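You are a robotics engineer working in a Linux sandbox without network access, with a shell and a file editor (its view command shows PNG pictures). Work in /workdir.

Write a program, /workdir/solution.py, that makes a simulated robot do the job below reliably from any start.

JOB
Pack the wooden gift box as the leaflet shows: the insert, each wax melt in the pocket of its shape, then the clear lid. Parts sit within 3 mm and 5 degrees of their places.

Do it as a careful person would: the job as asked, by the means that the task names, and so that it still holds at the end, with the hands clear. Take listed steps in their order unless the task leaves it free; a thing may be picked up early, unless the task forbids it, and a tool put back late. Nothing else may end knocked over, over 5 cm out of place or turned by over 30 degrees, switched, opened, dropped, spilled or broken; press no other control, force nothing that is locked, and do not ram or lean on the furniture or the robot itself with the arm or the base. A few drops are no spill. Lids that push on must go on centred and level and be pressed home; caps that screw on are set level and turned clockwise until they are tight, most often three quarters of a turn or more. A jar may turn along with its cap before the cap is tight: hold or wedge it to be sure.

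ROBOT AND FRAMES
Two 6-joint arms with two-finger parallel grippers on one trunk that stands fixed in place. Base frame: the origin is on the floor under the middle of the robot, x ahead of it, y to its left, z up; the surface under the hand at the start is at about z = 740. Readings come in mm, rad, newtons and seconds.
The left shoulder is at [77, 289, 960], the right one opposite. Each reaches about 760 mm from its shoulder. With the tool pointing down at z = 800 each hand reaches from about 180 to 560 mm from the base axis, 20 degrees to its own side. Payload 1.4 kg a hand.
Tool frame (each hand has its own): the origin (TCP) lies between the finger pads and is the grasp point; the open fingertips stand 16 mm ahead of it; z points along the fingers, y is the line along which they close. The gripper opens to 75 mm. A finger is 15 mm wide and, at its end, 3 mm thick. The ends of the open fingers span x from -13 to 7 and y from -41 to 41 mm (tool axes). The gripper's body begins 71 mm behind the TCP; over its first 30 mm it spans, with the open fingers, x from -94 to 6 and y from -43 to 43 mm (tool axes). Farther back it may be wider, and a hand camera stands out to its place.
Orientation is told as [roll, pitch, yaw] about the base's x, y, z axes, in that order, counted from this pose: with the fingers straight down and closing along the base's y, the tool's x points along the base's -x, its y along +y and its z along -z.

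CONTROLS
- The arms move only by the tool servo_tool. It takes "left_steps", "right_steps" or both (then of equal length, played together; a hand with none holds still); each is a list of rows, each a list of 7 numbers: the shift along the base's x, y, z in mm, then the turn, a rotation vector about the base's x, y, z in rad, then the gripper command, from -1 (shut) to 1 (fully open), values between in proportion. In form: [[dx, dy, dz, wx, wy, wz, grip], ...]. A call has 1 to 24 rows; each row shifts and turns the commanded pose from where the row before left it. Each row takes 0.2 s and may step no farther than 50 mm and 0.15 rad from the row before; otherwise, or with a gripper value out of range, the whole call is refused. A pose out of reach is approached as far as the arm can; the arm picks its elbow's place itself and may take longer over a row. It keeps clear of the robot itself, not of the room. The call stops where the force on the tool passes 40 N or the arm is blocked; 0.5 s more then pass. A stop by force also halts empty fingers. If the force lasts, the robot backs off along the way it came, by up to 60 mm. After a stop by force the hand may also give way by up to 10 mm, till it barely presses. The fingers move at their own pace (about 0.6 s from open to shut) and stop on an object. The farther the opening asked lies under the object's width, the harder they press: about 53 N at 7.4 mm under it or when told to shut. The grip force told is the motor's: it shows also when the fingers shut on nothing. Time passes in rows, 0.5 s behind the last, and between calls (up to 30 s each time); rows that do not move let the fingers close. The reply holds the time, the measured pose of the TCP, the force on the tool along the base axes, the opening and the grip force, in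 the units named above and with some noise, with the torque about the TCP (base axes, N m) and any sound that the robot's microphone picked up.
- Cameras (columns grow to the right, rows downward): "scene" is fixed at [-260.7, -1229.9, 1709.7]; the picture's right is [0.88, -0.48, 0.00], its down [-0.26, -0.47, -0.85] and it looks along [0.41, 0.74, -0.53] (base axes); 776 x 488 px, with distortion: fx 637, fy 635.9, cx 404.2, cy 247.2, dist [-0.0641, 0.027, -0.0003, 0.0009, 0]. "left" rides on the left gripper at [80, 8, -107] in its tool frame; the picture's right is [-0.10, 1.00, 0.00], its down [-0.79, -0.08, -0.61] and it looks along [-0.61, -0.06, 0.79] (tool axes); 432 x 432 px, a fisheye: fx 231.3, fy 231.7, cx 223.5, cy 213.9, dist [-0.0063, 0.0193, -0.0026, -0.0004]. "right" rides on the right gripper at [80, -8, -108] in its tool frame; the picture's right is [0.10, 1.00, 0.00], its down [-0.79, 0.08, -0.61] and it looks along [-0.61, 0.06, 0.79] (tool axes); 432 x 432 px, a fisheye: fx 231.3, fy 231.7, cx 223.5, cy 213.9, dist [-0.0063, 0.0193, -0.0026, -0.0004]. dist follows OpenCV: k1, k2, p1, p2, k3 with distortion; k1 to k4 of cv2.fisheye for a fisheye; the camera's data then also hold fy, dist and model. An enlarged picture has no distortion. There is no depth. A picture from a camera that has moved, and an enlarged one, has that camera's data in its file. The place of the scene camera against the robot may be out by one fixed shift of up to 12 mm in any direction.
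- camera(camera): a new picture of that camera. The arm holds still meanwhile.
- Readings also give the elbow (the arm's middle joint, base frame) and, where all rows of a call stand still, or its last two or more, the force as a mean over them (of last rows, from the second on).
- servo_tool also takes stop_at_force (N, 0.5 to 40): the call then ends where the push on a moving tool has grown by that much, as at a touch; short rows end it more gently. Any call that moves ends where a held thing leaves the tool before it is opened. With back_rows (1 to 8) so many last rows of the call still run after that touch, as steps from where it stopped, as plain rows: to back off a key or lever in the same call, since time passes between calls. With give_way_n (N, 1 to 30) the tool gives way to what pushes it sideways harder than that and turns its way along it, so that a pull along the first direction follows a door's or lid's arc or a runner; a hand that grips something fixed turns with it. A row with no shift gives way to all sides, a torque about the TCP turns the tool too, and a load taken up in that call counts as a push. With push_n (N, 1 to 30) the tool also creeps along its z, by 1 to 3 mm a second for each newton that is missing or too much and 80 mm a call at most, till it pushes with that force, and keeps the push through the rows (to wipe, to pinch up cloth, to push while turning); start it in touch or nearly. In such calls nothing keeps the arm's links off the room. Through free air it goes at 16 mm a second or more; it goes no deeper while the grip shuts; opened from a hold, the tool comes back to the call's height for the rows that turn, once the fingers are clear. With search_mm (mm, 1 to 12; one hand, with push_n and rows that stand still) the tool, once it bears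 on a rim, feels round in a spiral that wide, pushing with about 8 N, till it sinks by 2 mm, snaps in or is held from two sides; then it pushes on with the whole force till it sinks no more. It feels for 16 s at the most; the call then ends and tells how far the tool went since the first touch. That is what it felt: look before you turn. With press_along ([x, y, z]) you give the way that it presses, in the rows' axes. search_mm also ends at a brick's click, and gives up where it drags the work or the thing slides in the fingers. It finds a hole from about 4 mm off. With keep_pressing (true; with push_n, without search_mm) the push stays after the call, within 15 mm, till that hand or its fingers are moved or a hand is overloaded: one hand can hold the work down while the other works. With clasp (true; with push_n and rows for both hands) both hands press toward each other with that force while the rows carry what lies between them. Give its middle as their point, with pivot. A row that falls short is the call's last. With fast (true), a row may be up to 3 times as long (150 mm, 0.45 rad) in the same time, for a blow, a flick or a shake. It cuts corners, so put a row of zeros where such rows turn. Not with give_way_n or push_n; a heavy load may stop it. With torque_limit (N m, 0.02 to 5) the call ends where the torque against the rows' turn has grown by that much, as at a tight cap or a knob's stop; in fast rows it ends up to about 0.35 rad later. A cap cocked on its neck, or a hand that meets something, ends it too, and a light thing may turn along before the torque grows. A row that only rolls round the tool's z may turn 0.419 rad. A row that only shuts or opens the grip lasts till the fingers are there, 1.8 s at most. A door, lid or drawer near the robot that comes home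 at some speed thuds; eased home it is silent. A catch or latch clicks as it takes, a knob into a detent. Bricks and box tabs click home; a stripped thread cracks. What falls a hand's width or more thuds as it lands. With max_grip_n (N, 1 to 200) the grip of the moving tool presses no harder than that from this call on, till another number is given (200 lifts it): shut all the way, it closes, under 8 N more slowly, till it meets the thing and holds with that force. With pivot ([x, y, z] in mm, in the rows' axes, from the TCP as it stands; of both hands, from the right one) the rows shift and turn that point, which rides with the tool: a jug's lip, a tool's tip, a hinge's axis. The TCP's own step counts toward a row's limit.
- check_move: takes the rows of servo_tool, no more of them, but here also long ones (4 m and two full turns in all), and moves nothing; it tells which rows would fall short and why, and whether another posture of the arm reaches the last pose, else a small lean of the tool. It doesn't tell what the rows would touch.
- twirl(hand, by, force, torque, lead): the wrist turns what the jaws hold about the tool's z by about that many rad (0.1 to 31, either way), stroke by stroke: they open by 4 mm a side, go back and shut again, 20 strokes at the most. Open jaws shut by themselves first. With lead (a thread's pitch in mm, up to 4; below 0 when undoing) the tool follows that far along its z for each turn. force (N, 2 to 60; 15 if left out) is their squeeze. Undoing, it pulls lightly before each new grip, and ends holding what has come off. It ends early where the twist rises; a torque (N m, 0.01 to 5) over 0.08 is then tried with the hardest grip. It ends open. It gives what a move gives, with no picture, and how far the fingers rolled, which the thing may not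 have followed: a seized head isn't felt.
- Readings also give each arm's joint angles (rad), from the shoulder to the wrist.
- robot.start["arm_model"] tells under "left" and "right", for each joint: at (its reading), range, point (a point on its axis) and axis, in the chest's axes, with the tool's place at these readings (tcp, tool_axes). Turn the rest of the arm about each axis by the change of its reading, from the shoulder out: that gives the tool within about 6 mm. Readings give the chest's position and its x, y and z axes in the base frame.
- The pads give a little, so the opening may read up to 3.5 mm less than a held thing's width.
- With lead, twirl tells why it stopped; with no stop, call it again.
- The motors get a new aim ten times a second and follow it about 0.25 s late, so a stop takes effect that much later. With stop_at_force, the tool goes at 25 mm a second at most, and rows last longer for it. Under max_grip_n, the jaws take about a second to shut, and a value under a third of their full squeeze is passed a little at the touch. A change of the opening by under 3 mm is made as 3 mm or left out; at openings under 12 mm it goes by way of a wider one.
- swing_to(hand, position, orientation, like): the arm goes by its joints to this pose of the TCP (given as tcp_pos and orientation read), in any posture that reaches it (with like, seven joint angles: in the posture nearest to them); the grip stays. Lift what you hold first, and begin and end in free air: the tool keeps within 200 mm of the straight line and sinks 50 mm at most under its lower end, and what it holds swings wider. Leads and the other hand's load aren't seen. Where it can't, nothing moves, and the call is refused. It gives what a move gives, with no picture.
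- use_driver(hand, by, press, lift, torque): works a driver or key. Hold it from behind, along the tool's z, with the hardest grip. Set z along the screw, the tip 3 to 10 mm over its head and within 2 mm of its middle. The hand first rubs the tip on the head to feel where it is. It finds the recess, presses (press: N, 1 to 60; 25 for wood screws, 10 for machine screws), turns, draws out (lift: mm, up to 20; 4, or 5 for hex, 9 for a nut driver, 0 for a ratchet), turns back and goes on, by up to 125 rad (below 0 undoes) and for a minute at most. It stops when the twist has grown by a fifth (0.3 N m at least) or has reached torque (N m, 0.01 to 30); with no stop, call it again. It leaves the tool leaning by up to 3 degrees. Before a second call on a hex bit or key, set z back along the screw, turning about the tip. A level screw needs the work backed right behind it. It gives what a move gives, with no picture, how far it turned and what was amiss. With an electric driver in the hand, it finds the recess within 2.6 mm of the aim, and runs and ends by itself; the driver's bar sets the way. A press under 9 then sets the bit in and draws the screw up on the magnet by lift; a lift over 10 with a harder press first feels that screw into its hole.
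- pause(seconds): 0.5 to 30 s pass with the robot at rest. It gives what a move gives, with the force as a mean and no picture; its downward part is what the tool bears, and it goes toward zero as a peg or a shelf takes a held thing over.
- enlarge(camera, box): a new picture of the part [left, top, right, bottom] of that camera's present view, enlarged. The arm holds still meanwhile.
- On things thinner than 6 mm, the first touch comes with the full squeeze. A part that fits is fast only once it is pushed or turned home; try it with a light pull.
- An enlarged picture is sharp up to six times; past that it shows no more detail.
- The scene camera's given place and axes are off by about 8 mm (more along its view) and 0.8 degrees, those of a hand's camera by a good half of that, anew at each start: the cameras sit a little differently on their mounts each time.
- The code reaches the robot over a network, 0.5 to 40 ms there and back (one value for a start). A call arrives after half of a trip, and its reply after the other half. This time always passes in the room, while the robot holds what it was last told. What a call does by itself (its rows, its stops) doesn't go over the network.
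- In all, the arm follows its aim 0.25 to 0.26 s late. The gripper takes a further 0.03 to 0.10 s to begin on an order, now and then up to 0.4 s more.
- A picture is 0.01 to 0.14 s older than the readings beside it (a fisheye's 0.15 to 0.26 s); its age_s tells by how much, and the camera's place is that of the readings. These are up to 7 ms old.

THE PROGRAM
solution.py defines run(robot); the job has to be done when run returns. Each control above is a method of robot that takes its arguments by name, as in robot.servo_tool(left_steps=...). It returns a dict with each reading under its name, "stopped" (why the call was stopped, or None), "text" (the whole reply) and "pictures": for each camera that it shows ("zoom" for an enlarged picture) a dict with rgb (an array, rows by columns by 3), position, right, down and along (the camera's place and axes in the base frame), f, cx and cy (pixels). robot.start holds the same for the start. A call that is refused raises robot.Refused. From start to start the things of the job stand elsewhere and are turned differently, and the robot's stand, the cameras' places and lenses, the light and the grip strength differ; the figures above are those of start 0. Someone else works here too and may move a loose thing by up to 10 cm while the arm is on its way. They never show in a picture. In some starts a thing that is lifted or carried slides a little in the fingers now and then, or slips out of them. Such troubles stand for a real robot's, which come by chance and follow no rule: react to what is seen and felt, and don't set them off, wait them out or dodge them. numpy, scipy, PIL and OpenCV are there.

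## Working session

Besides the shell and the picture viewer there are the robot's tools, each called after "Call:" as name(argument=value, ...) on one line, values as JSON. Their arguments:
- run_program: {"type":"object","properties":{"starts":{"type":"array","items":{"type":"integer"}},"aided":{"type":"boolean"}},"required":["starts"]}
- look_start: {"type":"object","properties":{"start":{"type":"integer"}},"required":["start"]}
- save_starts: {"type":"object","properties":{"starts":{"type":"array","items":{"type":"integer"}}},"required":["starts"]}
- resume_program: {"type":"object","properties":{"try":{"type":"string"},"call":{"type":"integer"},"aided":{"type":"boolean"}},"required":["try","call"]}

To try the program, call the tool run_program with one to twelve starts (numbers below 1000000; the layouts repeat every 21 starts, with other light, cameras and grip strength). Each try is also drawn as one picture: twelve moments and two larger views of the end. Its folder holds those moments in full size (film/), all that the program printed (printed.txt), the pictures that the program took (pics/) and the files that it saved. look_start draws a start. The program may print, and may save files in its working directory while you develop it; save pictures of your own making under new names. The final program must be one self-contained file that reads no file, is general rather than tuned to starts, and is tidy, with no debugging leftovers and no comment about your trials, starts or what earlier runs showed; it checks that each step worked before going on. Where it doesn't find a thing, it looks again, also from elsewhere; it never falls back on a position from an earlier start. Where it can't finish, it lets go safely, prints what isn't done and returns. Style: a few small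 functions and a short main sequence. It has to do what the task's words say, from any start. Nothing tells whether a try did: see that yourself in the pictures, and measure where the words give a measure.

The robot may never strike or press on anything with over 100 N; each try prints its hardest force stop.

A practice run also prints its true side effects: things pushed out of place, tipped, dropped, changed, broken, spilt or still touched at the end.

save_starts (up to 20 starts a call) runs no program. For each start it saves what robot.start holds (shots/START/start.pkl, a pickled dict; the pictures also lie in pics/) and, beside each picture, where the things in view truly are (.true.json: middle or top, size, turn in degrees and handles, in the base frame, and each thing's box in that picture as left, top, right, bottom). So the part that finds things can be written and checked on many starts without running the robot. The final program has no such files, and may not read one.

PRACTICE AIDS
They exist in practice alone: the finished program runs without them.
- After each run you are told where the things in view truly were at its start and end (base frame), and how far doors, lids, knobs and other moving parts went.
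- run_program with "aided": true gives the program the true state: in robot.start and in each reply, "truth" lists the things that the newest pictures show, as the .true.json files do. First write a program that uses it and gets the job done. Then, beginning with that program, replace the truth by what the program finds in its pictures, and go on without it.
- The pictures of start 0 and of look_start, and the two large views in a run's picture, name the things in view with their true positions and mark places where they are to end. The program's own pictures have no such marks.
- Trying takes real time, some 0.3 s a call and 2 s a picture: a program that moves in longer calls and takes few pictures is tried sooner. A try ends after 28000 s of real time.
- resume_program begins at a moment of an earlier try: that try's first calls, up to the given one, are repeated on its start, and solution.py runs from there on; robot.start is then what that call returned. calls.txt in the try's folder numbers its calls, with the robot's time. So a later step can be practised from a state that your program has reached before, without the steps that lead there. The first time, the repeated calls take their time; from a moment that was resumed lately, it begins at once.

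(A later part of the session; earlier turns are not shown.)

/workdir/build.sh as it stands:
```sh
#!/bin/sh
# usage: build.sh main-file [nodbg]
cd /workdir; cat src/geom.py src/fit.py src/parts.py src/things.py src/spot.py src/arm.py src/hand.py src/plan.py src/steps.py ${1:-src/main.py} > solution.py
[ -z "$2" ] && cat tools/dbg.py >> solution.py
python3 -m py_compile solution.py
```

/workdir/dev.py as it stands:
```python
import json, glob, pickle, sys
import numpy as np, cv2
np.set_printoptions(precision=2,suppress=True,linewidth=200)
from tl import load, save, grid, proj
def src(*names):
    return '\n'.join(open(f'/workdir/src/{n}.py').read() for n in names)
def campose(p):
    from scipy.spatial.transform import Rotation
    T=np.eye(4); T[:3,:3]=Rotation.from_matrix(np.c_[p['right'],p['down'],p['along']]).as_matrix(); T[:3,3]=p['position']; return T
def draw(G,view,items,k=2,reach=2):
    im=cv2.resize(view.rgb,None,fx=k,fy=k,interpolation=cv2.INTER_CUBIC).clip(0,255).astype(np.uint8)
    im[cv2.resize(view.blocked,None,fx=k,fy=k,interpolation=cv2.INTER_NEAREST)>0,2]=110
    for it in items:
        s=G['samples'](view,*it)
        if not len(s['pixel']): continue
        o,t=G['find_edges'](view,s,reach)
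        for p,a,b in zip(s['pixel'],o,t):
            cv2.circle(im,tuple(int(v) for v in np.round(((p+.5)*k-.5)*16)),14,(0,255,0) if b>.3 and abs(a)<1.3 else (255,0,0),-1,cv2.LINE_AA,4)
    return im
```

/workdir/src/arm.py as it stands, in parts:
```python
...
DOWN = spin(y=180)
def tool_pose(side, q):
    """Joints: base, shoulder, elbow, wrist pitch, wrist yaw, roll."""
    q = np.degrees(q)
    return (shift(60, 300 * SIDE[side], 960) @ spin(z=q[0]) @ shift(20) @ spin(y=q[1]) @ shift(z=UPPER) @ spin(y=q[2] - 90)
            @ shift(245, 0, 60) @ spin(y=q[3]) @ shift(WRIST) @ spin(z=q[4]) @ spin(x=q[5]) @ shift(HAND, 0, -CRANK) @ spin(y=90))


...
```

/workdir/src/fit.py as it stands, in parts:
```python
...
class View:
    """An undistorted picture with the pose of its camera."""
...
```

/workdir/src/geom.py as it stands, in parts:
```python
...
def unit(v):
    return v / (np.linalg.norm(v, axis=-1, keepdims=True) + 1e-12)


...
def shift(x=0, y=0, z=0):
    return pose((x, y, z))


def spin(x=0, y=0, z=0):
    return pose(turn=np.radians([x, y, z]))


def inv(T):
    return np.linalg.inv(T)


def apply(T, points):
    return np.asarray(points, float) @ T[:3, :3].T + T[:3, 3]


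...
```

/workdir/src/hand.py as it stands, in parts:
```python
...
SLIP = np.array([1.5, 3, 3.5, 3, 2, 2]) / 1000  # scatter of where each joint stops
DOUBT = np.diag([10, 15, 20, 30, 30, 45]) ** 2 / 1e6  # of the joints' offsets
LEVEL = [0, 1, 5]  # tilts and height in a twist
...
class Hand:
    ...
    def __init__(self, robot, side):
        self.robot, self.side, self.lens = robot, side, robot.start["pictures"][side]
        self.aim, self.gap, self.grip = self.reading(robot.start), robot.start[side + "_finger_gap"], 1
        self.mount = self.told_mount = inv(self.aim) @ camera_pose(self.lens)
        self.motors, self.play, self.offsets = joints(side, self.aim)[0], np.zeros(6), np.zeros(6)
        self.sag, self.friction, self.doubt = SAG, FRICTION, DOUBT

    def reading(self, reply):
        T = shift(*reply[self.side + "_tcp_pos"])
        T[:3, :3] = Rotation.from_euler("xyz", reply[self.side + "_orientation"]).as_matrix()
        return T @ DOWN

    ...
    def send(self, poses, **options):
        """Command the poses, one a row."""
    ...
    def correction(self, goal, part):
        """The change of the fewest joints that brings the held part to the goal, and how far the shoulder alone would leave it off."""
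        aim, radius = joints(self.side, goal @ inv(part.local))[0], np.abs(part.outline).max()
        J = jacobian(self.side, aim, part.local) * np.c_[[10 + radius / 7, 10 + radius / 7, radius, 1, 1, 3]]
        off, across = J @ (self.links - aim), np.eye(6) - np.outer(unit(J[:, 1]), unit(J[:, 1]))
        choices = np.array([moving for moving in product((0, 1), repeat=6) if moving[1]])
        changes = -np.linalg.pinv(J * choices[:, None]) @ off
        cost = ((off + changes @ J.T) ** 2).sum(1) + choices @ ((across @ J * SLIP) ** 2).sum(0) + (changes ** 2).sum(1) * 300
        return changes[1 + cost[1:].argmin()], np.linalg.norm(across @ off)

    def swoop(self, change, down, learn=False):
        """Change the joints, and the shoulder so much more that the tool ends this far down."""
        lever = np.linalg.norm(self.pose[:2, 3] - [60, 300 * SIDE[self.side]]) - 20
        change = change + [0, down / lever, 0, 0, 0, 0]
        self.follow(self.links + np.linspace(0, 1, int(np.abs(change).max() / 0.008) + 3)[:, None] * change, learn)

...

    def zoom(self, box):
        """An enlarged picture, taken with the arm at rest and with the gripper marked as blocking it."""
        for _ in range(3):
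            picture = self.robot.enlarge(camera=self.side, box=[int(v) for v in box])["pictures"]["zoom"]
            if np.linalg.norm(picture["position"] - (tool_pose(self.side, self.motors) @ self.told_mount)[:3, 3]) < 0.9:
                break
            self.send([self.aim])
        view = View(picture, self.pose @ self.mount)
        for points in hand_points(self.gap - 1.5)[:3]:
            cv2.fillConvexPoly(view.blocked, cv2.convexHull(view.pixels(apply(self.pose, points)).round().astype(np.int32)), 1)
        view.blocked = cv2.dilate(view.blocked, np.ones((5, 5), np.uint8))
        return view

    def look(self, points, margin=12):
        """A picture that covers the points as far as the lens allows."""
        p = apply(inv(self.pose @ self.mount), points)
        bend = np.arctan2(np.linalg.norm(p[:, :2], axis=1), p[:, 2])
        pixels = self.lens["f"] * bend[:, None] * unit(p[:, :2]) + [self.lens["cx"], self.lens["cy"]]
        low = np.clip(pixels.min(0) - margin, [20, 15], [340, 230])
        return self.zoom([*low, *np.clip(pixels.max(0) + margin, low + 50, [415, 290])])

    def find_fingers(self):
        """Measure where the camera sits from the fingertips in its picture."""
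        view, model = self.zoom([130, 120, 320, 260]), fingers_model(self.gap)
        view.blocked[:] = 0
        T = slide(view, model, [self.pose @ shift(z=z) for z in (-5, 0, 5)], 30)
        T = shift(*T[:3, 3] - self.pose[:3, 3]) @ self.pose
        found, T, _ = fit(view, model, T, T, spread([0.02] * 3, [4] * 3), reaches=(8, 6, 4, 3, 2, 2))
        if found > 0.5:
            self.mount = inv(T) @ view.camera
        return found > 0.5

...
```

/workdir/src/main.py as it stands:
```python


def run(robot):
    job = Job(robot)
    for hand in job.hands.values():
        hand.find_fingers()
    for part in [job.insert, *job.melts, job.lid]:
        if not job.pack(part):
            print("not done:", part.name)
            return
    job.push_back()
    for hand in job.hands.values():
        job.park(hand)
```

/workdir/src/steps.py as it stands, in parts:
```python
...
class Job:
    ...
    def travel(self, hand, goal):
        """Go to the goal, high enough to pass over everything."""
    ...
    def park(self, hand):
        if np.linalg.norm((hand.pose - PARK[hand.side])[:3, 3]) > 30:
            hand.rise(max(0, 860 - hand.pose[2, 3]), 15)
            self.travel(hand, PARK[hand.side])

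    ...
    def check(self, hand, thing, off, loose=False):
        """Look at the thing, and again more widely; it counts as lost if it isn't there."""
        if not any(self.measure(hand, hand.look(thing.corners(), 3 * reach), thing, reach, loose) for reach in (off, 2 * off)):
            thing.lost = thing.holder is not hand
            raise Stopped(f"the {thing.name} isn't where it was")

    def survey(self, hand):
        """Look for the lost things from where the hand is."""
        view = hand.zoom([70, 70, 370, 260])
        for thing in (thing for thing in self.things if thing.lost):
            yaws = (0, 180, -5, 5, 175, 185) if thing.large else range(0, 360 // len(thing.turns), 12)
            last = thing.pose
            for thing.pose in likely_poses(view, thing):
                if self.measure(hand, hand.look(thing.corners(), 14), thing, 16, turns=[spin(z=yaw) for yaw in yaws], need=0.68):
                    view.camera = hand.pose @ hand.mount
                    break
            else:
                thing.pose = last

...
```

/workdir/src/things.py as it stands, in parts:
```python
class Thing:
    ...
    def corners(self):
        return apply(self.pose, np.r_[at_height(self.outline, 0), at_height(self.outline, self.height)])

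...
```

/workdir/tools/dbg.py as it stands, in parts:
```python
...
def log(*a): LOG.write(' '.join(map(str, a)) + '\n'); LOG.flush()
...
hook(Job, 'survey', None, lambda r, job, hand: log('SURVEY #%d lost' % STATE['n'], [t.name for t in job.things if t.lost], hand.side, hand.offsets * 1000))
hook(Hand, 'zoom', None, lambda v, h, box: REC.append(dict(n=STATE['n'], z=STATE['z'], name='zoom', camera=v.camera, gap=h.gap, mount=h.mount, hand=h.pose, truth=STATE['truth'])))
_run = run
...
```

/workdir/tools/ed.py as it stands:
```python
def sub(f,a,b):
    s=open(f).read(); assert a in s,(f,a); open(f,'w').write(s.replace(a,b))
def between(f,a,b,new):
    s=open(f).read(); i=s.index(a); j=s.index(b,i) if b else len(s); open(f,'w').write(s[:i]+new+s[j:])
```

```bash
cd /workdir && cat > /tmp/e.py <<'E'

def run(robot):
    lens = robot.start['pictures']['right']; log({k: v for k, v in lens.items() if k != 'rgb'})
    def und(p):
        d = np.array(p, float) - [lens['cx'], lens['cy']]; r = np.linalg.norm(d); return np.round(d / r * np.tan(r / lens['f']), 2).tolist()
    for b in ([30, 140, 350, 160], [30, 70, 350, 230], [30, 70, 350, 100], [200, 20, 230, 260], [40, 40, 120, 120], [300, 100, 400, 130]):
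        p = robot.enlarge(camera='right', box=b)['pictures']['zoom']; h, w = p['rgb'].shape[:2]
        log(b, w, h, 'f %.0f' % p['f'], 'x %.2f %.2f y %.2f %.2f' % (-p['cx'] / p['f'], (w - p['cx']) / p['f'], -p['cy'] / p['f'], (h - p['cy']) / p['f']), [und([b[i], b[j]]) for i in (0, 2) for j in (1, 3)])
    job = Job(robot); hand = job.hands['right']; job.park(job.hands['left'])
    for G in (shift(560, 37, 830) @ spin(z=47) @ spin(y=-33) @ DOWN, shift(400, -137, 830) @ DOWN, shift(500, -237, 830) @ spin(z=90) @ spin(y=-15) @ DOWN):
        job.travel(hand, G); r = STATE['last']
        for k in range(3):
            p = robot.enlarge(camera='right', box=[200, 200, 260, 260])['pictures']['zoom']
            log(p['position'] - (tool_pose('right', hand.motors) @ hand.told_mount)[:3, 3], p['position'] - (hand.reading(r) @ hand.told_mount)[:3, 3], p.get('age_s'))
            hand.send([hand.aim]); r = STATE['last']
E
./build.sh /tmp/e.py
```

```text
(no output)
```

Call:
run_program(starts=[3], aided=true)

```text
start 3: the program ran to its end; ended at 33 s after 31 calls; force stops 0; side effects: none; picture: runs/018_start3/film.png
truly, at the start (base frame, mm): cream box insert middle [521.0, -258.0, 754.0], turned -1.0 degrees; pink heart wax melt middle [287.0, -280.0, 751.0], turned 157.0 degrees; orange hexagon wax melt middle [392.0, -7.0, 751.0], turned -56.0 degrees; yellow star wax melt middle [328.0, -54.0, 751.0], turned -91.0 degrees; blue drop wax melt middle [392.0, 98.0, 751.0], turned -126.0 degrees; green square wax melt middle [385.0, -233.0, 751.0], turned 76.0 degrees; purple triangle wax melt middle [364.0, -132.0, 751.0], turned -96.0 degrees; clear ribboned lid middle [508.0, 224.0, 767.0], turned 1.0 degrees; wooden gift box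 middle [518.0, -25.0, 749.0], turned -90.0 degrees; mould funnel middle [373.0, 365.0, 754.0], turned -80.0 degrees; pink mould half middle [478.0, 370.0, 786.0], turned -70.0 degrees; yellow mould band middle [343.0, 465.0, 746.0], turned -99.0 degrees; leaflet middle [733.0, -23.0, 873.0], turned -90.0 degrees
truly, at the end (base frame, mm): cream box insert middle [521.0, -258.0, 754.0], turned -1.0 degrees; pink heart wax melt middle [287.0, -280.0, 751.0], turned 157.0 degrees; orange hexagon wax melt middle [392.0, -7.0, 751.0], turned -56.0 degrees; yellow star wax melt middle [328.0, -54.0, 751.0], turned -91.0 degrees; blue drop wax melt middle [392.0, 98.0, 751.0], turned -126.0 degrees; green square wax melt middle [385.0, -233.0, 751.0], turned 76.0 degrees; purple triangle wax melt middle [364.0, -132.0, 751.0], turned -96.0 degrees; clear ribboned lid middle [508.0, 224.0, 767.0], turned 1.0 degrees; mould funnel middle [373.0, 365.0, 754.0], turned -80.0 degrees; yellow mould band middle [343.0, 465.0, 746.0], turned -99.0 degrees; wooden gift box middle [518.0, -25.0, 749.0], turned -90.0 degrees; pink mould half middle [478.0, 370.0, 786.0], turned -70.0 degrees; red mould band middle [343.0, 565.0, 746.0], turned -85.0 degrees; steel mould foot middle [458.0, 515.0, 757.0], turned -90.0 degrees; leaflet middle [733.0, -23.0, 873.0], turned -90.0 degrees; blue mould band middle [373.0, 665.0, 746.0], turned -78.0 degrees
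```

```bash
cd /workdir && cat runs/018*/log.txt
```

```text
{'position': array([ 288.4, -254.6, 1062.2]), 'right': array([-0.1,  1. ,  0. ]), 'down': array([0.8, 0.1, 0.6]), 'along': array([ 0.6,  0.1, -0.8]), 'f': 231.3, 'cx': 223.5, 'cy': 213.9, 'fy': 231.7, 'dist': array([-0.,  0., -0., -0.]), 'model': 'fisheye', 'age_s': 0.221}
[30, 140, 350, 160] 432 432 f 242 x -1.15 0.63 y -1.23 0.56 [[-1.17, -0.45], [-1.14, -0.32], [0.63, -0.37], [0.62, -0.27]]
[30, 70, 350, 230] 432 432 f 210 x -1.34 0.72 y -1.48 0.58 [[-1.38, -1.02], [-1.11, 0.09], [0.72, -0.82], [0.61, 0.08]]
[30, 70, 350, 100] 432 432 f 210 x -1.34 0.72 y -1.79 0.26 [[-1.38, -1.02], [-1.26, -0.74], [0.72, -0.82], [0.67, -0.61]]
[200, 20, 230, 260] 432 432 f 330 x -0.70 0.61 y -1.11 0.20 [[-0.14, -1.12], [-0.1, 0.2], [0.04, -1.11], [0.03, 0.2]]
[40, 40, 120, 120] 432 432 f 515 x -1.35 -0.51 y -1.29 -0.45 [[-1.4, -1.33], [-1.1, -0.56], [-0.61, -1.03], [-0.51, -0.46]]
[300, 100, 400, 130] 432 432 f 614 x 0.36 1.06 y -0.89 -0.19 [[0.38, -0.56], [0.36, -0.39], [1.08, -0.69], [1.02, -0.48]]
[ 0.6  0.7 -0.1] [0.7 0.5 0. ] 0.239
[ 0.6  0.8 -0.1] [0.8 0.6 0.3] 0.232
[ 0.3  0.7 -0.5] [0.8 0.6 0.3] 0.249
[ 0.1  0.  -0.2] [ 0.   0.  -0.1] 0.238
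[ 0.1  0.  -0.1] [ 0.   0.1 -0.1] 0.231
[ 0.1  0.  -0.1] [-0.2  0.1 -0.3] 0.224
[ 0.3  0.5 -0.1] [ 0.2  1.1 -0.2] 0.243
[ 0.   1.3 -0.6] [ 0.2  1.1 -0.2] 0.236
[-0.2  1.2 -0.6] [ 0.2  1.1 -0.2] 0.229
END calls 31 sim 33 cpu 0
```

```bash
cd /workdir && PYTHONPATH=tools python3 - <<'E'
from ed import *
f='src/hand.py'
between(f,'    def zoom(self','        for points in hand_points','''    def zoom(self, middle, size):
        """An enlarged picture of a square window (in focal lengths), with the gripper marked as blocking it."""
        ends = np.array([(-size / 2, 0), (size / 2, 0)]) + middle
        pixels = self.lens["f"] * np.arctan(np.linalg.norm(ends, axis=1))[:, None] * unit(ends) + [self.lens["cx"], self.lens["cy"]]
        (left, right), row = pixels[:, 0].clip(0, 431), pixels[:, 1].mean().clip(10, 420)
        reply = self.robot.enlarge(camera=self.side, box=[int(v) for v in (left, row - 10, right, row + 10)])
        view = View(reply["pictures"]["zoom"], self.pose @ self.mount)
''')
between(f,'    def look(self','    def find_fingers','''    def look(self, points, margin=0.06):
        """A picture that covers the points as far as the lens allows."""
        p = apply(inv(self.pose @ self.mount), points)
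        p = np.clip(p[:, :2] / np.maximum(p[:, 2:], 20), [-1.4, -1.2], [1.4, 0.4])
        return self.zoom((p.min(0) + p.max(0)) / 2, np.clip(np.ptp(p, axis=0).max() + 2 * margin, 0.3, 2))

''')
sub(f,'self.zoom([130, 120, 320, 260])','self.zoom((0, -0.1), 0.95)')
sub(f,'self.mount = self.told_mount = inv(self.aim)','self.mount = inv(self.aim)')
sub(f,'change = change + [0, down / lever, 0, 0, 0, 0]','change = change + np.eye(6)[1] * down / lever')
sub(f,'10 + radius / 7, 10 + radius / 7','10 + radius / 3, 10 + radius / 3')
sub(f,'[10, 15, 20, 30, 30, 45]','[10, 15, 20, 40, 30, 45]')
f='src/steps.py'
sub(f,'hand.look(thing.corners(), 3 * reach)','hand.look(thing.corners(), reach / 90)')
sub(f,'hand.zoom([70, 70, 370, 260])','hand.zoom((0, -0.35), 1.8)')
sub(f,'hand.look(thing.corners(), 14)','hand.look(thing.corners())')
sub('tools/dbg.py','lambda v, h, box:','lambda v, h, *a:')
E
./build.sh
```

```text
(no output)
```

Call:
run_program(starts=[3], aided=true)

```text
start 3: the program ran to its end; ended at 1673 s after 1119 calls; force stops 0; side effects: none; picture: runs/019_start3/film.png
truly, at the start (base frame, mm): cream box insert middle [521.0, -258.0, 754.0], turned -1.0 degrees; pink heart wax melt middle [287.0, -280.0, 751.0], turned 157.0 degrees; orange hexagon wax melt middle [392.0, -7.0, 751.0], turned -56.0 degrees; yellow star wax melt middle [328.0, -54.0, 751.0], turned -91.0 degrees; blue drop wax melt middle [392.0, 98.0, 751.0], turned -126.0 degrees; green square wax melt middle [385.0, -233.0, 751.0], turned 76.0 degrees; purple triangle wax melt middle [364.0, -132.0, 751.0], turned -96.0 degrees; clear ribboned lid middle [508.0, 224.0, 767.0], turned 1.0 degrees; wooden gift box middle [518.0, -25.0, 749.0], turned -90.0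 degrees; mould funnel middle [373.0, 365.0, 754.0], turned -80.0 degrees; pink mould half middle [478.0, 370.0, 786.0], turned -70.0 degrees; yellow mould band middle [343.0, 465.0, 746.0], turned -99.0 degrees; leaflet middle [733.0, -23.0, 873.0], turned -90.0 degrees
truly, at the end (base frame, mm): cream box insert middle [529.0, -33.0, 760.0], turned -96.0 degrees; pink heart wax melt middle [567.0, 25.0, 761.0], turned -97.0 degrees; orange hexagon wax melt middle [561.0, -37.0, 761.0], turned -32.0 degrees; yellow star wax melt middle [556.0, -99.0, 761.0], turned -96.0 degrees; blue drop wax melt middle [505.0, 32.0, 761.0], turned -95.0 degrees; green square wax melt middle [497.0, -31.0, 761.0], turned 84.0 degrees; purple triangle wax melt middle [494.0, -92.0, 761.0], turned -96.0 degrees; clear ribboned lid middle [343.0, -298.0, 764.0], turned -3.0 degrees; mould funnel middle [373.0, 365.0, 754.0], turned -80.0 degrees; yellow mould band middle [343.0, 465.0, 746.0], turned -99.0 degrees; pink mould half middle [477.0, 371.0, 786.0], turned -76.0 degrees; wooden gift box middle [529.0, -33.0, 749.0], turned -95.0 degrees; red mould band middle [343.0, 565.0, 746.0], turned -85.0 degrees; steel mould foot middle [458.0, 515.0, 757.0], turned -90.0 degrees; blue mould band middle [373.0, 665.0, 746.0], turned -78.0 degrees; leaflet middle [733.0, -23.0, 873.0], turned -90.0 degrees
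the hexagon isn't where it was
the hexagon doesn't go in
the insert isn't where it was
the insert isn't where it was
the insert isn't where it was
the insert isn't where it was
the insert isn't where it was
the insert isn't where it was
the lid isn't where it was
not done: lid
```

```bash
cd /workdir && wc runs/019*/log.txt; awk '/^PUT_IN/,/^PACK/' runs/019*/log.txt | cut -c1-130 | grep -v '#.* insert ok 0.[89].*true \[5[12].\.0, -2.\.0\] z746' | head -150
```

```text
 1255 21059 98012 runs/019_start3/log.txt
PUT_IN #51 t68 right insert 
  #56 insert ok 0.89(2) f237 [509.  -30.4 783.3] yaw -86.8 tilt 0.1 true [502.0, -32.0] z778.0 yaw -88.0 tilt 1
  #56 box FAIL 0.33(2) f237 [510.  -29.2 741.3] yaw -86.9 tilt 0.1 true [518.0, -25.0] z740.0 yaw -90.0 tilt 0
  #57 box FAIL 0.59(7) f215 [510.  -29.2 741.3] yaw -86.9 tilt 0.1 true [518.0, -25.0] z740.0 yaw -90.0 tilt 0
  #58 box ok 0.63(7) f215 [527.7 -19.7 740.1] yaw -89.4 tilt 0.0 true [518.0, -25.0] z740.0 yaw -90.0 tilt 0
  misfit 26.5 36.8 36.9 [ 10.4 -18.8  36.9] [ 0.  -0.   2.5]
    swoop [   0   58    0 -110  -18   39] -7.0 did [   0   44    0 -102  -10   37] off 27.6
    swoop [  0  19 -11   0  -9   3] -7.0 did [ 0  1  0  0 -7  0] off 3.5
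    swoop [  0  18 -11   0   0   0] -7.0 did [  0   6 -13   0   0   0] off 3.2
    swoop [ 0 13  0  0  0  3] -7.0 did [0 0 0 0 0 0] off 2.4
    swoop [ 0 13  0  0  0  3] -7.0 did [0 0 0 0 0 0] off 2.4
    swoop [ 0 13  0  0  0  3] -7.0 did [0 0 0 0 0 0] off 2.4
    swoop [ 0 13  0  0  0  3] -7.0 did [0 0 0 0 0 0] off 2.4
    swoop [ 0 13  0  0  0  3] -7.0 did [0 0 0 0 0 0] off 2.4
  #67 insert ok 0.89(2) f237 [527.1 -19.7 765. ] yaw -89.0 tilt 4.0 true [520.0, -22.0] z756.0 yaw -90.0 tilt 4
  #67 box ok 0.98(2) f237 [525.6 -22.7 740.2] yaw -89.2 tilt 0.1 true [518.0, -25.0] z740.0 yaw -90.0 tilt 0
  misfit 3.5 11.1 24.7 [-2.6  1.5 17.9] [3.6 1.8 0.3]
    swoop [ 0 11  0 11 -6  0] -7.0 did [ 0 -3  0 23 -7  0] off 3.9
    swoop [  0  22 -16   0   0   3] -7.0 did [0 0 0 0 0 0] off 3.8
    swoop [  0  22 -16   0   0   3] -7.0 did [  0  15 -28   0   0   0] off 3.8
    swoop [ 0 13  0  9  0  3] -7.0 did [0 0 3 0 0 0] off 3.1
    swoop [ 0 11  0  7  0  3] -7.0 did [ 0 -1  0 12  0  0] off 2.7
    swoop [ 0 16 -7  0  0  3] -7.0 did [0 1 0 0 0 0] off 2.3
    swoop [ 0 15 -7  0  0  3] -7.0 did [  0   0 -15   0   0   0] off 2.3
    swoop [ 0 19  0  7  0  3] -7.0 did [0 3 0 0 0 0] off 2.5
  #76 insert ok 0.88(2) f237 [528.3 -20.7 766.7] yaw -89.0 tilt 3.5 true [520.0, -23.0] z760.0 yaw -90.0 tilt 3
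  #76 box ok 0.97(2) f237 [526.8 -21.6 740.1] yaw -89.2 tilt 0.1 true [518.0, -25.0] z740.0 yaw -90.0 tilt 0
  misfit 1.9 14.9 25.1 [-0.5  1.3 20. ] [3.3 1.  0.3]
    swoop [ 0 15  0  0  0  5] -7.0 did [0 6 0 0 0 7] off 2.0
    swoop [ 0  9  0  0  0 -2] -7.0 did [0 0 0 0 0 0] off 1.9
    swoop [ 0  9  0  0  0 -2] -7.0 did [0 0 0 0 0 0] off 1.9
    swoop [ 0  9  0  0  0 -2] -7.0 did [0 0 0 0 0 0] off 1.9
    swoop [ 0  9  0  0  0 -2] -7.0 did [  0 -10   0   0   0   0] off 1.9
    swoop [ 0 19  0  0  0 -2] -7.0 did [0 0 0 0 0 0] off 1.9
    swoop [ 0 19  0  0  0 -2] -7.0 did [0 1 0 0 0 0] off 1.9
    swoop [ 0 18  0  0  0 -2] -7.0 did [0 2 0 0 0 0] off 1.9
  #85 insert ok 0.87(2) f237 [528.1 -20.9 766.7] yaw -89.3 tilt 3.6 true [521.0, -23.0] z761.0 yaw -91.0 tilt 4
  #85 box ok 1.00(2) f237 [524.4 -23.3 740.1] yaw -88.9 tilt 0.0 true [518.0, -25.0] z740.0 yaw -90.0 tilt 0
  misfit 4.6 14.4 25.2 [-2.1  3.2 19.8] [ 3.3  1.1 -0.4]
    swoop [ 0 14  0  9  3 -7] -7.0 did [ 0  0  1  7  0 -3] off 2.8
    swoop [ 0 14  0  0  2 -4] -7.0 did [0 0 0 0 0 0] off 1.7
    swoop [ 0 14  0  0  2 -4] -7.0 did [0 0 0 0 0 0] off 1.7
    swoop [ 0 14  0  0  2 -4] -7.0 did [0 0 0 0 0 0] off 1.7
    swoop [ 0 14  0  0  2 -4] -7.0 did [0 0 0 0 0 0] off 1.7
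    swoop [ 0 14  0  0  2 -4] -7.0 did [0 0 0 0 0 0] off 1.7
    swoop [ 0 14  0  0  2 -4] -7.0 did [0 0 0 0 0 0] off 1.7
    swoop [ 0 14  0  0  2 -4] -7.0 did [0 0 0 0 0 0] off 1.7
  #94 insert ok 0.88(2) f237 [525.9 -22.5 765.4] yaw -89.1 tilt 3.0 true [518.0, -25.0] z761.0 yaw -90.0 tilt 3
  #94 box ok 0.95(2) f237 [524.9 -22.2 740.1] yaw -89.2 tilt 0.0 true [518.0, -25.0] z740.0 yaw -90.0 tilt 0
  misfit 1.1 14.7 22.7 [ 0.8  0.4 18.7] [2.7 0.7 0.1]
    swoop [ 0 16 -6  0  4  3] -7.0 did [ 0  5 -7  0  6  0] off 2.3
    swoop [ 0 11  0  0  0  3] -7.0 did [0 0 0 0 0 0] off 1.7
    swoop [ 0 11  0  0  0  3] -7.0 did [ 0 -5  0  0  0  0] off 1.7
    swoop [ 0 16  0  0  0  3] -7.0 did [0 0 0 0 0 0] off 1.7
    swoop [ 0 16  0  0  0  3] -7.0 did [0 0 0 0 0 0] off 1.7
    swoop [ 0 16  0  0  0  3] -7.0 did [0 0 5 0 0 0] off 1.7
    swoop [ 0 15 -4  0  0  2] -7.0 did [0 1 0 0 0 0] off 1.8
    swoop [ 0 14 -4  0  0  2] -7.0 did [0 0 0 0 0 0] off 1.8
  #103 insert ok 0.89(2) f237 [525.  -21.8 764.5] yaw -89.0 tilt 2.8 true [520.0, -22.0] z759.0 yaw -90.0 tilt 3
  #103 box ok 0.99(2) f237 [522.4 -25.2 740.1] yaw -88.9 tilt 0.0 true [518.0, -25.0] z740.0 yaw -90.0 tilt 0
  misfit 4.3 13.5 22.4 [-3.3  2.4 18. ] [ 2.6  1.  -0.1]
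    swoop [ 0 11  0  9 -6 -3] -7.0 did [ 0 -3  2  2 -1  0] off 3.0
    swoop [ 0 13  0  5 -5 -3] -7.0 did [ 0  0  0  9 -5  0] off 2.2
    swoop [ 0 16 -5  0  0 -3] -7.0 did [0 2 0 1 0 0] off 1.7
    swoop [ 0 15 -7  0  0 -3] -7.0 did [ 0  0 -5  0  0  0] off 1.9
  #108 insert ok 0.87(2) f237 [523.8 -23.9 765.3] yaw -89.1 tilt 2.6 true [518.0, -26.0] z764.0 yaw -90.0 tilt 3
  #108 box ok 0.97(2) f237 [523.  -22.9 739.7] yaw -89.0 tilt 0.1 true [518.0, -25.0] z740.0 yaw -90.0 tilt 0
  misfit 1.5 17.2 24.1 [ 1.   1.  20.7] [2.5 0.5 0. ]
    swoop [ 0 21 -9  0  7  0] -7.0 did [  0   7 -12   0   9   0] off 2.9
  #110 insert ok 0.88(2) f237 [524.9 -20.9 765.6] yaw -88.9 tilt 2.6 true [519.0, -22.0] z761.0 yaw -90.0 tilt 3
  #110 box ok 1.00(2) f237 [522.9 -24.3 740.1] yaw -88.9 tilt 0.0 true [518.0, -25.0] z740.0 yaw -90.0 tilt 0
  misfit 3.6 14.8 23.1 [-3.2  1.6 19. ] [2.3 1.  0. ]
    swoop [ 0 14  0  4 -7 -2] -7.0 did [  0   0   0   9 -11   0] off 2.3
    swoop [ 0 17 -7  0  3  0] -7.0 did [0 0 0 0 4 0] off 2.0
    swoop [ 0 17 -7  0  0 -2] -7.0 did [  0   8 -16   0   0   0] off 1.8
    swoop [ 0 14  0  8  0 -2] -7.0 did [0 0 0 4 0 0] off 2.2
  #115 insert ok 0.88(2) f237 [525.3 -22.2 765.3] yaw -89.0 tilt 2.4 true [519.0, -24.0] z762.0 yaw -90.0 tilt 3
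  #115 box ok 1.00(2) f237 [523.1 -23.8 740. ] yaw -89.0 tilt 0.1 true [518.0, -25.0] z740.0 yaw -90.0 tilt 0
  misfit 2.5 15.9 22.5 [-1.5  1.9 19.2] [ 2.2  0.6 -0. ]
    swoop [0 0 0 0 0 0] 16.5 did [ 0 27  0  0  0  0] off 1.4
  #117 insert ok 0.87(2) f237 [520.6 -25.4 751.3] yaw -88.8 tilt 1.1 true [516.0, -26.0] z749.0 yaw -90.0 tilt 2
  #117 box ok 0.99(2) f237 [521.8 -24.5 740. ] yaw -89.0 tilt 0.0 true [517.0, -25.0] z740.0 yaw -90.0 tilt 0
  misfit 1.8 3.5 7.1 [ 0.9 -1.2  5.3] [ 1.  -0.4  0.2]
LET_GO #117 t166 right insert
  #120 box ok 0.98(2) f269 [523.4 -24.8 739.7] yaw -89.2 tilt 0.1 true [517.0, -25.0] z740.0 yaw -90.0 tilt 0
  misfit 2.5 -2.5 -0.8 [ 1.1 -2.1 -1.6] [-0.6 -0.1 -0.1]
PACK #120 t170 star
PUT_IN #132 t187 right star 
  #136 star ok 0.80(7) f407 [557.4 -88.5 782.8] yaw 54.1 tilt 0.2 true [550.0, -88.0] z783.0 yaw -90.0 tilt 2
  misfit 2.6 32.4 32.5 [ 1.9 -1.6 32.4] [-0.2  0.  -0.5]
    swoop [  0  49   0 -24   0   5] -5.5 did [  0  32   5 -40   0   0] off 6.1
    swoop [ 0  8 13  0  0  5] -5.5 did [ 0  0 21 -2  0  0] off 2.9
    swoop [ 0  4  0 -5  0  5] -5.5 did [ 0 -3  0 -8  0  0] off 1.3
    swoop [0 8 0 0 0 4] -5.5 did [ 0 -6  2  0  0  0] off 0.9
  #141 star ok 0.90(2) f407 [557.4 -88.3 765.5] yaw 55.2 tilt 0.6 true [551.0, -88.0] z766.0 yaw -90.0 tilt 2
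  #141 insert ok 0.75(7) f407 [523.1 -27.4 746.2] yaw -89.2 tilt 0.1 true [517.0, -26.0] z746.0 yaw -90.0 tilt 0
  misfit 2.1 15.0 15.5 [ 1.7 -1.  15.2] [ 0.3 -0.7  0.4]
    swoop [ 0 14  0 -3  0  0] -5.5 did [ 0  0  0 -6  0  0] off 0.8
  #143 star ok 0.84(7) f403 [559.4 -87.6 765.7] yaw 55.0 tilt 0.9 true [552.0, -87.0] z766.0 yaw -90.0 tilt 2
  #143 insert ok 0.78(7) f403 [523.5 -27.2 746.1] yaw -89.1 tilt 0.1 true [517.0, -26.0] z746.0 yaw -90.0 tilt 0
  misfit 3.5 15.0 15.7 [ 2.9 -1.9 15.4] [-0.2 -1.   0.1]
    swoop [0 0 0 0 0 0] 13.7 did [ 0 16  1  0  0  0] off 0.6
  #145 star ok 0.91(2) f405 [555.8 -88.8 757.2] yaw 55.6 tilt 0.8 true [549.0, -89.0] z757.0 yaw -90.0 tilt 2
  misfit 1.2 6.4 6.9 [-0.7  0.6  6.6] [0.7 0.2 0.8]
    swoop [0 0 0 0 0 0] -8.0 did [  0 -21   6  -3   0   0] off 0.6
  #147 star ok 0.88(2) f402 [559.1 -87.7 765.8] yaw 55.3 tilt 0.9 true [551.0, -88.0] z767.0 yaw -90.0 tilt 2
  #147 insert ok 0.76(7) f402 [523.7 -27.2 746. ] yaw -89.2 tilt 0.0 true [517.0, -26.0] z746.0 yaw -90.0 tilt 0
  misfit 3.1 15.6 16.2 [ 2.5 -1.5 15.9] [ 0.  -1.   0.5]
    swoop [0 0 0 0 0 0] 14.2 did [ 0 19  0  0  0  0] off 0.3
  #149 star ok 0.91(2) f403 [554.1 -89.3 756.9] yaw 55.5 tilt 1.6 true [548.0, -89.0] z757.0 yaw -90.0 tilt 2
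  misfit 2.4 6.9 8.0 [-1.7  1.4  7.5] [1.4 0.4 0.7]
    swoop [0 0 0 0 0 0] -8.0 did [  0 -24   3   0   0   0] off 0.3
  #151 star ok 0.88(2) f400 [558.9 -87.4 768.4] yaw 56.0 tilt 1.2 true [551.0, -88.0] z768.0 yaw -90.0 tilt 1
  #151 insert ok 0.77(7) f400 [523.6 -27.2 746.1] yaw -89.2 tilt 0.0 true [517.0, -26.0] z746.0 yaw -90.0 tilt 0
  misfit 3.2 17.5 18.4 [ 2.5 -1.1 18. ] [ 1.1 -0.6  1.2]
    swoop [ 0 20  0 -9 -7 19] -5.5 did [  0   0  11 -11 -10  18] off 2.4
    swoop [ 0 14  0 -7  0 12] -5.5 did [ 0  6  0 -7  0 10] off 2.0
  #154 star ok 0.92(2) f402 [559.5 -87.8 762.5] yaw 53.8 tilt 1.0 true [551.0, -89.0] z762.0 yaw -92.0 tilt 1
  misfit 2.9 11.3 12.0 [ 1.8 -1.7 11.7] [ 0.5 -0.8 -1.3]
    swoop [0 0 0 0 0 0] 10.0 did [ 0 11  1  0  0  0] off 0.8
  #156 star ok 0.87(2) f403 [555.6 -89.2 756.5] yaw 53.8 tilt 1.2 true [550.0, -89.0] z756.0 yaw -92.0 tilt 2
  #156 insert ok 0.78(7) f403 [522.9 -27.4 746.3] yaw -89.1 tilt 0.2 true [517.0, -26.0] z746.0 yaw -90.0 tilt 0
  misfit 0.7 5.5 6.3 [ 0.2 -0.3  5.9] [ 1.2 -0.3 -1.1]
    swoop [0 0 0 0 0 0] -8.0 did [  0 -10   0  -1   0   0] off 0.8
  #158 star ok 0.93(2) f400 [559.3 -87.7 761. ] yaw 53.7 tilt 0.7 true [551.0, -89.0] z762.0 yaw -92.0 tilt 1
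  misfit 3.1 11.6 12.1 [ 2.  -1.8 11.8] [ 0.5 -0.6 -1.3]
    swoop [  0   6   0  10   8 -23] -5.5 did [  0   0   0  17   9 -25] off 2.6
    swoop [ 0  6  0 -7  0  0] -5.5 did [  0  -7   0 -10   0   0] off 1.9
  #161 star ok 0.91(2) f402 [559.2 -87.3 764.6] yaw 55.0 tilt 1.2 true [550.0, -88.0] z765.0 yaw -90.0 tilt 2
  misfit 2.2 13.9 14.7 [ 2.1 -0.3 14.3] [ 0.2 -1.2  0.3]
    swoop [ 0 12  0  3 -5  0] -5.5 did [ 0  0  0  1 -2  0] off 1.3
    swoop [ 0 12  0  0  0 -9] -5.5 did [ 0  1  0  2  0 -9] off 0.8
  #164 star ok 0.87(2) f403 [558.1 -88.4 763.7] yaw 55.4 tilt 0.8 true [548.0, -90.0] z764.0 yaw -89.0 tilt 2
  #164 insert ok 0.76(7) f403 [524.5 -25.9 745.9] yaw -89.3 tilt 0.2 true [517.0, -26.0] z746.0 yaw -90.0 tilt 0
  misfit 1.5 13.3 13.7 [-1.1 -0.8 13.5] [ 0.2 -0.5  0.6]
    swoop [ 0 11  0 -5  3 12] -5.5 did [ 0  0  0  0  6 12] off 1.8
    swoop [ 0 11  0 -5  0 -9] -5.5 did [ 0  0  0 -7  0 -6] off 1.4
  #167 star ok 0.90(2) f403 [558.5 -86.7 763.7] yaw 55.4 tilt 1.3 true [551.0, -87.0] z765.0 yaw -89.0 tilt 2
  misfit 3.2 13.8 14.8 [ 2.9 -0.7 14.3] [ 0.4 -1.4  0.7]
    swoop [ 0  7  8  0 -5  0] -5.5 did [ 0  0  2  0 -3  0] off 2.1
    swoop [ 0 10  0  5  0 -7] -5.5 did [ 0  0  5  4  0 -7] off 1.4
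  #170 star ok 0.89(2) f403 [555.8 -88.6 762. ] yaw 55.6 tilt 0.9 true [547.0, -91.0] z763.0 yaw -89.0 tilt 2
  misfit 1.5 11.2 11.8 [-1.2 -0.1 11.5] [ 0.7 -0.6  1. ]
    swoop [ 0  7  0 -4  0 14] -5.5 did [ 0 -1  0  0  0 13] off 1.3
  #172 star ok 0.87(7) f403 [555.7 -87.9 762.2] yaw 54.9 tilt 1.0 true [548.0, -90.0] z763.0 yaw -90.0 tilt 2
  misfit 0.2 11.5 12.3 [-0.   0.1 11.9] [ 0.7 -0.9 -0.1]
    swoop [0 0 0 0 0 0] 10.3 did [ 0 10  2  0  0  0] off 0.4
  #174 star ok 0.90(7) f403 [551.6 -89.3 757.5] yaw 55.2 tilt 2.1 true [546.0, -90.0] z757.0 yaw -90.0 tilt 2
  misfit 5.0 7.6 9.0 [-4.1  2.7  8.2] [2.  0.4 0.1]
    swoop [0 0 0 0 0 0] -8.0 did [  0 -21   2   0   0   0] off 0.4
```

```bash
cd /workdir && grep -n "^PACK\|^PUT\|^PICK\|PRINT\|plan\|SHOVE\|shut\|STOP\|!!" runs/019*/log.txt | tail -60 | cut -c1-120; awk '/^PACK.*lid/,0' runs/019*/log.txt | grep -v swoop | head -40 | cut -c1-140
```

```text
717:PACK #553 t768 heart
718: plan right width 33 lean 33 head -67>45 
719:PICK #553 t768 right heart  
725:  shut gap 32.2 21.7
727: plan right width 32 lean 33 head -69>45 
728:PUT_IN #570 t794 right heart 
796:PACK #620 t870 triangle
797: plan right width 33 lean 6 head 25>28 
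798:PICK #620 t870 right triangle  
809:  shut gap 32.5 21.0
811: plan right width 32 lean 6 head 23>29 
812:PUT_IN #645 t902 right triangle 
922:PACK #720 t1004 square
923: plan right width 33 lean 15 head -13>-1 
924:PICK #720 t1004 right square  
930:  shut gap 32.2 26.2
932: plan right width 32 lean 16 head -15>-1 
933:PUT_IN #736 t1027 right square 
1040:PACK #810 t1127 drop
1041: plan left width 28 lean 12 head -45>-14 
1042:PICK #813 t1137 left drop  
1048:  shut gap 27.3 21.7
1050: plan left width 27 lean 12 head -45>-15 
1051:PUT_IN #824 t1153 left drop 
1056:PRINT #828 the insert isn't where it was
1060: plan left width 27 lean 9 head -0>-11 
1061:PUT_IN #833 t1164 left drop 
1113:PACK #868 t1210 lid
1114: plan left width 18 lean 27 head 5>-86 
1115:PICK #868 t1210 left lid  
1121:  shut gap 17.5 32.5
1123: plan left width 18 lean 26 head 4>-86 
1124:PUT_IN #882 t1229 left lid 
1129:PRINT #889 the insert isn't where it was
1156: plan left width 18 lean 1 head -15>30 via [370.  170.8 740. ] yaw -150.0 tilt 0.0
1157:PUT_DOWN #941 t1334 left lid 
1162: plan right width 18 lean 30 head 30>90 
1163:PICK #952 t1362 right lid  
1171:  shut gap 17.8 32.6
1173: plan right width 18 lean 28 head 27>90 
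1174:PUT_IN #977 t1399 right lid 
1179:PRINT #984 the insert isn't where it was
1184: plan right width 18 lean 1 head 15>87 
1185:PUT_IN #995 t1438 right lid 
1190:PRINT #1000 the insert isn't where it was
1194: plan right width 18 lean 1 head 15>0 via [ 370.  -289.2  740. ] yaw 180.0 tilt 0.0
1195:PUT_DOWN #1010 t1470 right lid 
1200: plan right width 18 lean 24 head -0>86 
1201:PICK #1017 t1482 right lid  
1209:  shut gap 17.5 32.8
1211: plan right width 18 lean 23 head -0>86 
1212:PUT_IN #1041 t1511 right lid 
1217:PRINT #1048 the insert isn't where it was
1221: plan right width 18 lean 1 head 15>86 
1222:PUT_IN #1058 t1546 right lid 
1227:PRINT #1063 the insert isn't where it was
1231: plan right width 18 lean 1 head 15>-0 via [ 370.  -289.2  740. ] yaw 180.0 tilt 0.0
1232:PUT_DOWN #1073 t1578 right lid 
1238:PRINT #1081 the lid isn't where it was
1254:PRINT #1119 not done: lid
PACK #868 t1210 lid
 plan left width 18 lean 27 head 5>-86 
PICK #868 t1210 left lid  
  #871 lid ok 0.78(7) f213 [484.  230.1 739.7] yaw -176.0 tilt 0.2 true [508.0, 224.0] z740.0 yaw 1.0 tilt 0
  settle x1 [ 0.4 -1.5  0.1] 0.3deg F [-0.9 -0.3  3.7]
  #873 lid ok 0.75(7) f213 [484.1 231.3 739.6] yaw -175.8 tilt 0.1 true [508.0, 224.0] z740.0 yaw 1.0 tilt 0
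  settle x5 [ 0.9 -0.5  0.9] 0.2deg F [-0.2  1.  -0.4]
  #879 lid ok 0.74(7) f213 [483.1 231.2 739.9] yaw -175.8 tilt 0.1 true [508.0, 224.0] z740.0 yaw 1.0 tilt 0
  shut gap 17.5 32.5
  #882 lid ok 0.75(7) f213 [477.6 231.9 756.7] yaw -175.8 tilt 1.0 true [503.0, 225.0] z754.0 yaw 1.0 tilt 1
 plan left width 18 lean 26 head 4>-86 
PUT_IN #882 t1229 left lid 
  #887 lid ok 0.80(7) f213 [498.3 -17.4 770.8] yaw 93.7 tilt 1.7 true [511.0, -28.0] z764.0 yaw -89.0 tilt 1
  #887 insert FAIL 0.56(7) f213 [500.8 -22.1 746.1] yaw -86.3 tilt 0.1 true [513.0, -28.0] z746.0 yaw -90.0 tilt 0
  #888 insert FAIL 0.59(7) f213 [500.8 -22.1 746.1] yaw -86.3 tilt 0.1 true [513.0, -28.0] z746.0 yaw -90.0 tilt 0
  #889 insert FAIL 0.60(7) f213 [500.8 -22.1 746.1] yaw -86.3 tilt 0.1 true [513.0, -28.0] z746.0 yaw -90.0 tilt 0
PRINT #889 the insert isn't where it was
RECOVER #889 t1240 lid
SURVEY #894 lost ['insert'] left [-0.   5.4  8.4 80.9 44.6  2.9]
SURVEY #896 lost ['insert'] left [-0.   5.4  8.4 80.9 44.6  2.9]
  #901 insert FAIL 0.08(2) f555 [ 612. -412.  740.] yaw 0.0 tilt 0.0 true [513.0, -28.0] z746.0 yaw -90.0 tilt 0
  #902 insert FAIL 0.05(2) f674 [ 692. -412.  740.] yaw 0.0 tilt 0.0 true [513.0, -28.0] z746.0 yaw -90.0 tilt 0
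SURVEY #902 lost ['insert'] right [  0.   16.1 -33.6  -8.8 -27.5  29.1]
  #905 insert FAIL 0.17(2) f649 [ 520. -412.  740.] yaw 0.0 tilt 0.0 true [513.0, -28.0] z746.0 yaw -90.0 tilt 0
  #906 insert FAIL 0.21(2) f332 [ 256. -288.  740.] yaw 90.0 tilt 0.0 true [513.0, -28.0] z746.0 yaw -90.0 tilt 0
SURVEY #906 lost ['insert'] right [  0.   16.1 -33.6  -8.8 -27.5  29.1]
  #912 insert FAIL 0.31(4) f573 [ 720. -112.  740.] yaw 5.0 tilt 0.0 true [513.0, -28.0] z746.0 yaw -90.0 tilt 0
SURVEY #912 lost ['insert'] left [-0.   5.4  8.4 80.9 44.6  2.9]
  #915 insert FAIL 0.26(4) f604 [672.  64. 740.] yaw 75.0 tilt 0.0 true [513.0, -28.0] z746.0 yaw -90.0 tilt 0
SURVEY #915 lost ['insert'] left [-0.   5.4  8.4 80.9 44.6  2.9]
SURVEY #917 lost ['insert'] left [-0.   5.4  8.4 80.9 44.6  2.9]
SURVEY #919 lost ['insert'] left [-0.   5.4  8.4 80.9 44.6  2.9]
  #926 insert FAIL 0.66(7) f338 [524. -32. 740.] yaw 90.0 tilt 0.0 true [513.0, -28.0] z746.0 yaw -90.0 tilt 0
SURVEY #926 lost ['insert'] right [  0.   16.1 -33.6  -8.8 -27.5  29.1]
  #929 insert FAIL 0.01(2) f612 [ 624. -516.  740.] yaw 150.0 tilt 0.0 true [513.0, -28.0] z746.0 yaw -90.0 tilt 0
SURVEY #929 lost ['insert'] right [  0.   16.1 -33.6  -8.8 -27.5  29.1]
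  #932 insert FAIL 0.04(2) f584 [ 508. -508.  740.] yaw 130.0 tilt 0.0 true [513.0, -28.0] z746.0 yaw -90.0 tilt 0
  #933 insert FAIL 0.06(2) f385 [ 284. -436.  740.] yaw 155.0 tilt 0.0 true [513.0, -28.0] z746.0 yaw -90.0 tilt 0
  #934 insert FAIL 0.05(2) f330 [ 224. -380.  740.] yaw 130.0 tilt 0.0 true [513.0, -28.0] z746.0 yaw -90.0 tilt 0
SURVEY #934 lost ['insert'] right [  0.   16.1 -33.6  -8.8 -27.5  29.1]
```

```bash
cd /workdir && python3 show.py 019 big 879 887 926 828
```

```text
(no output)
```

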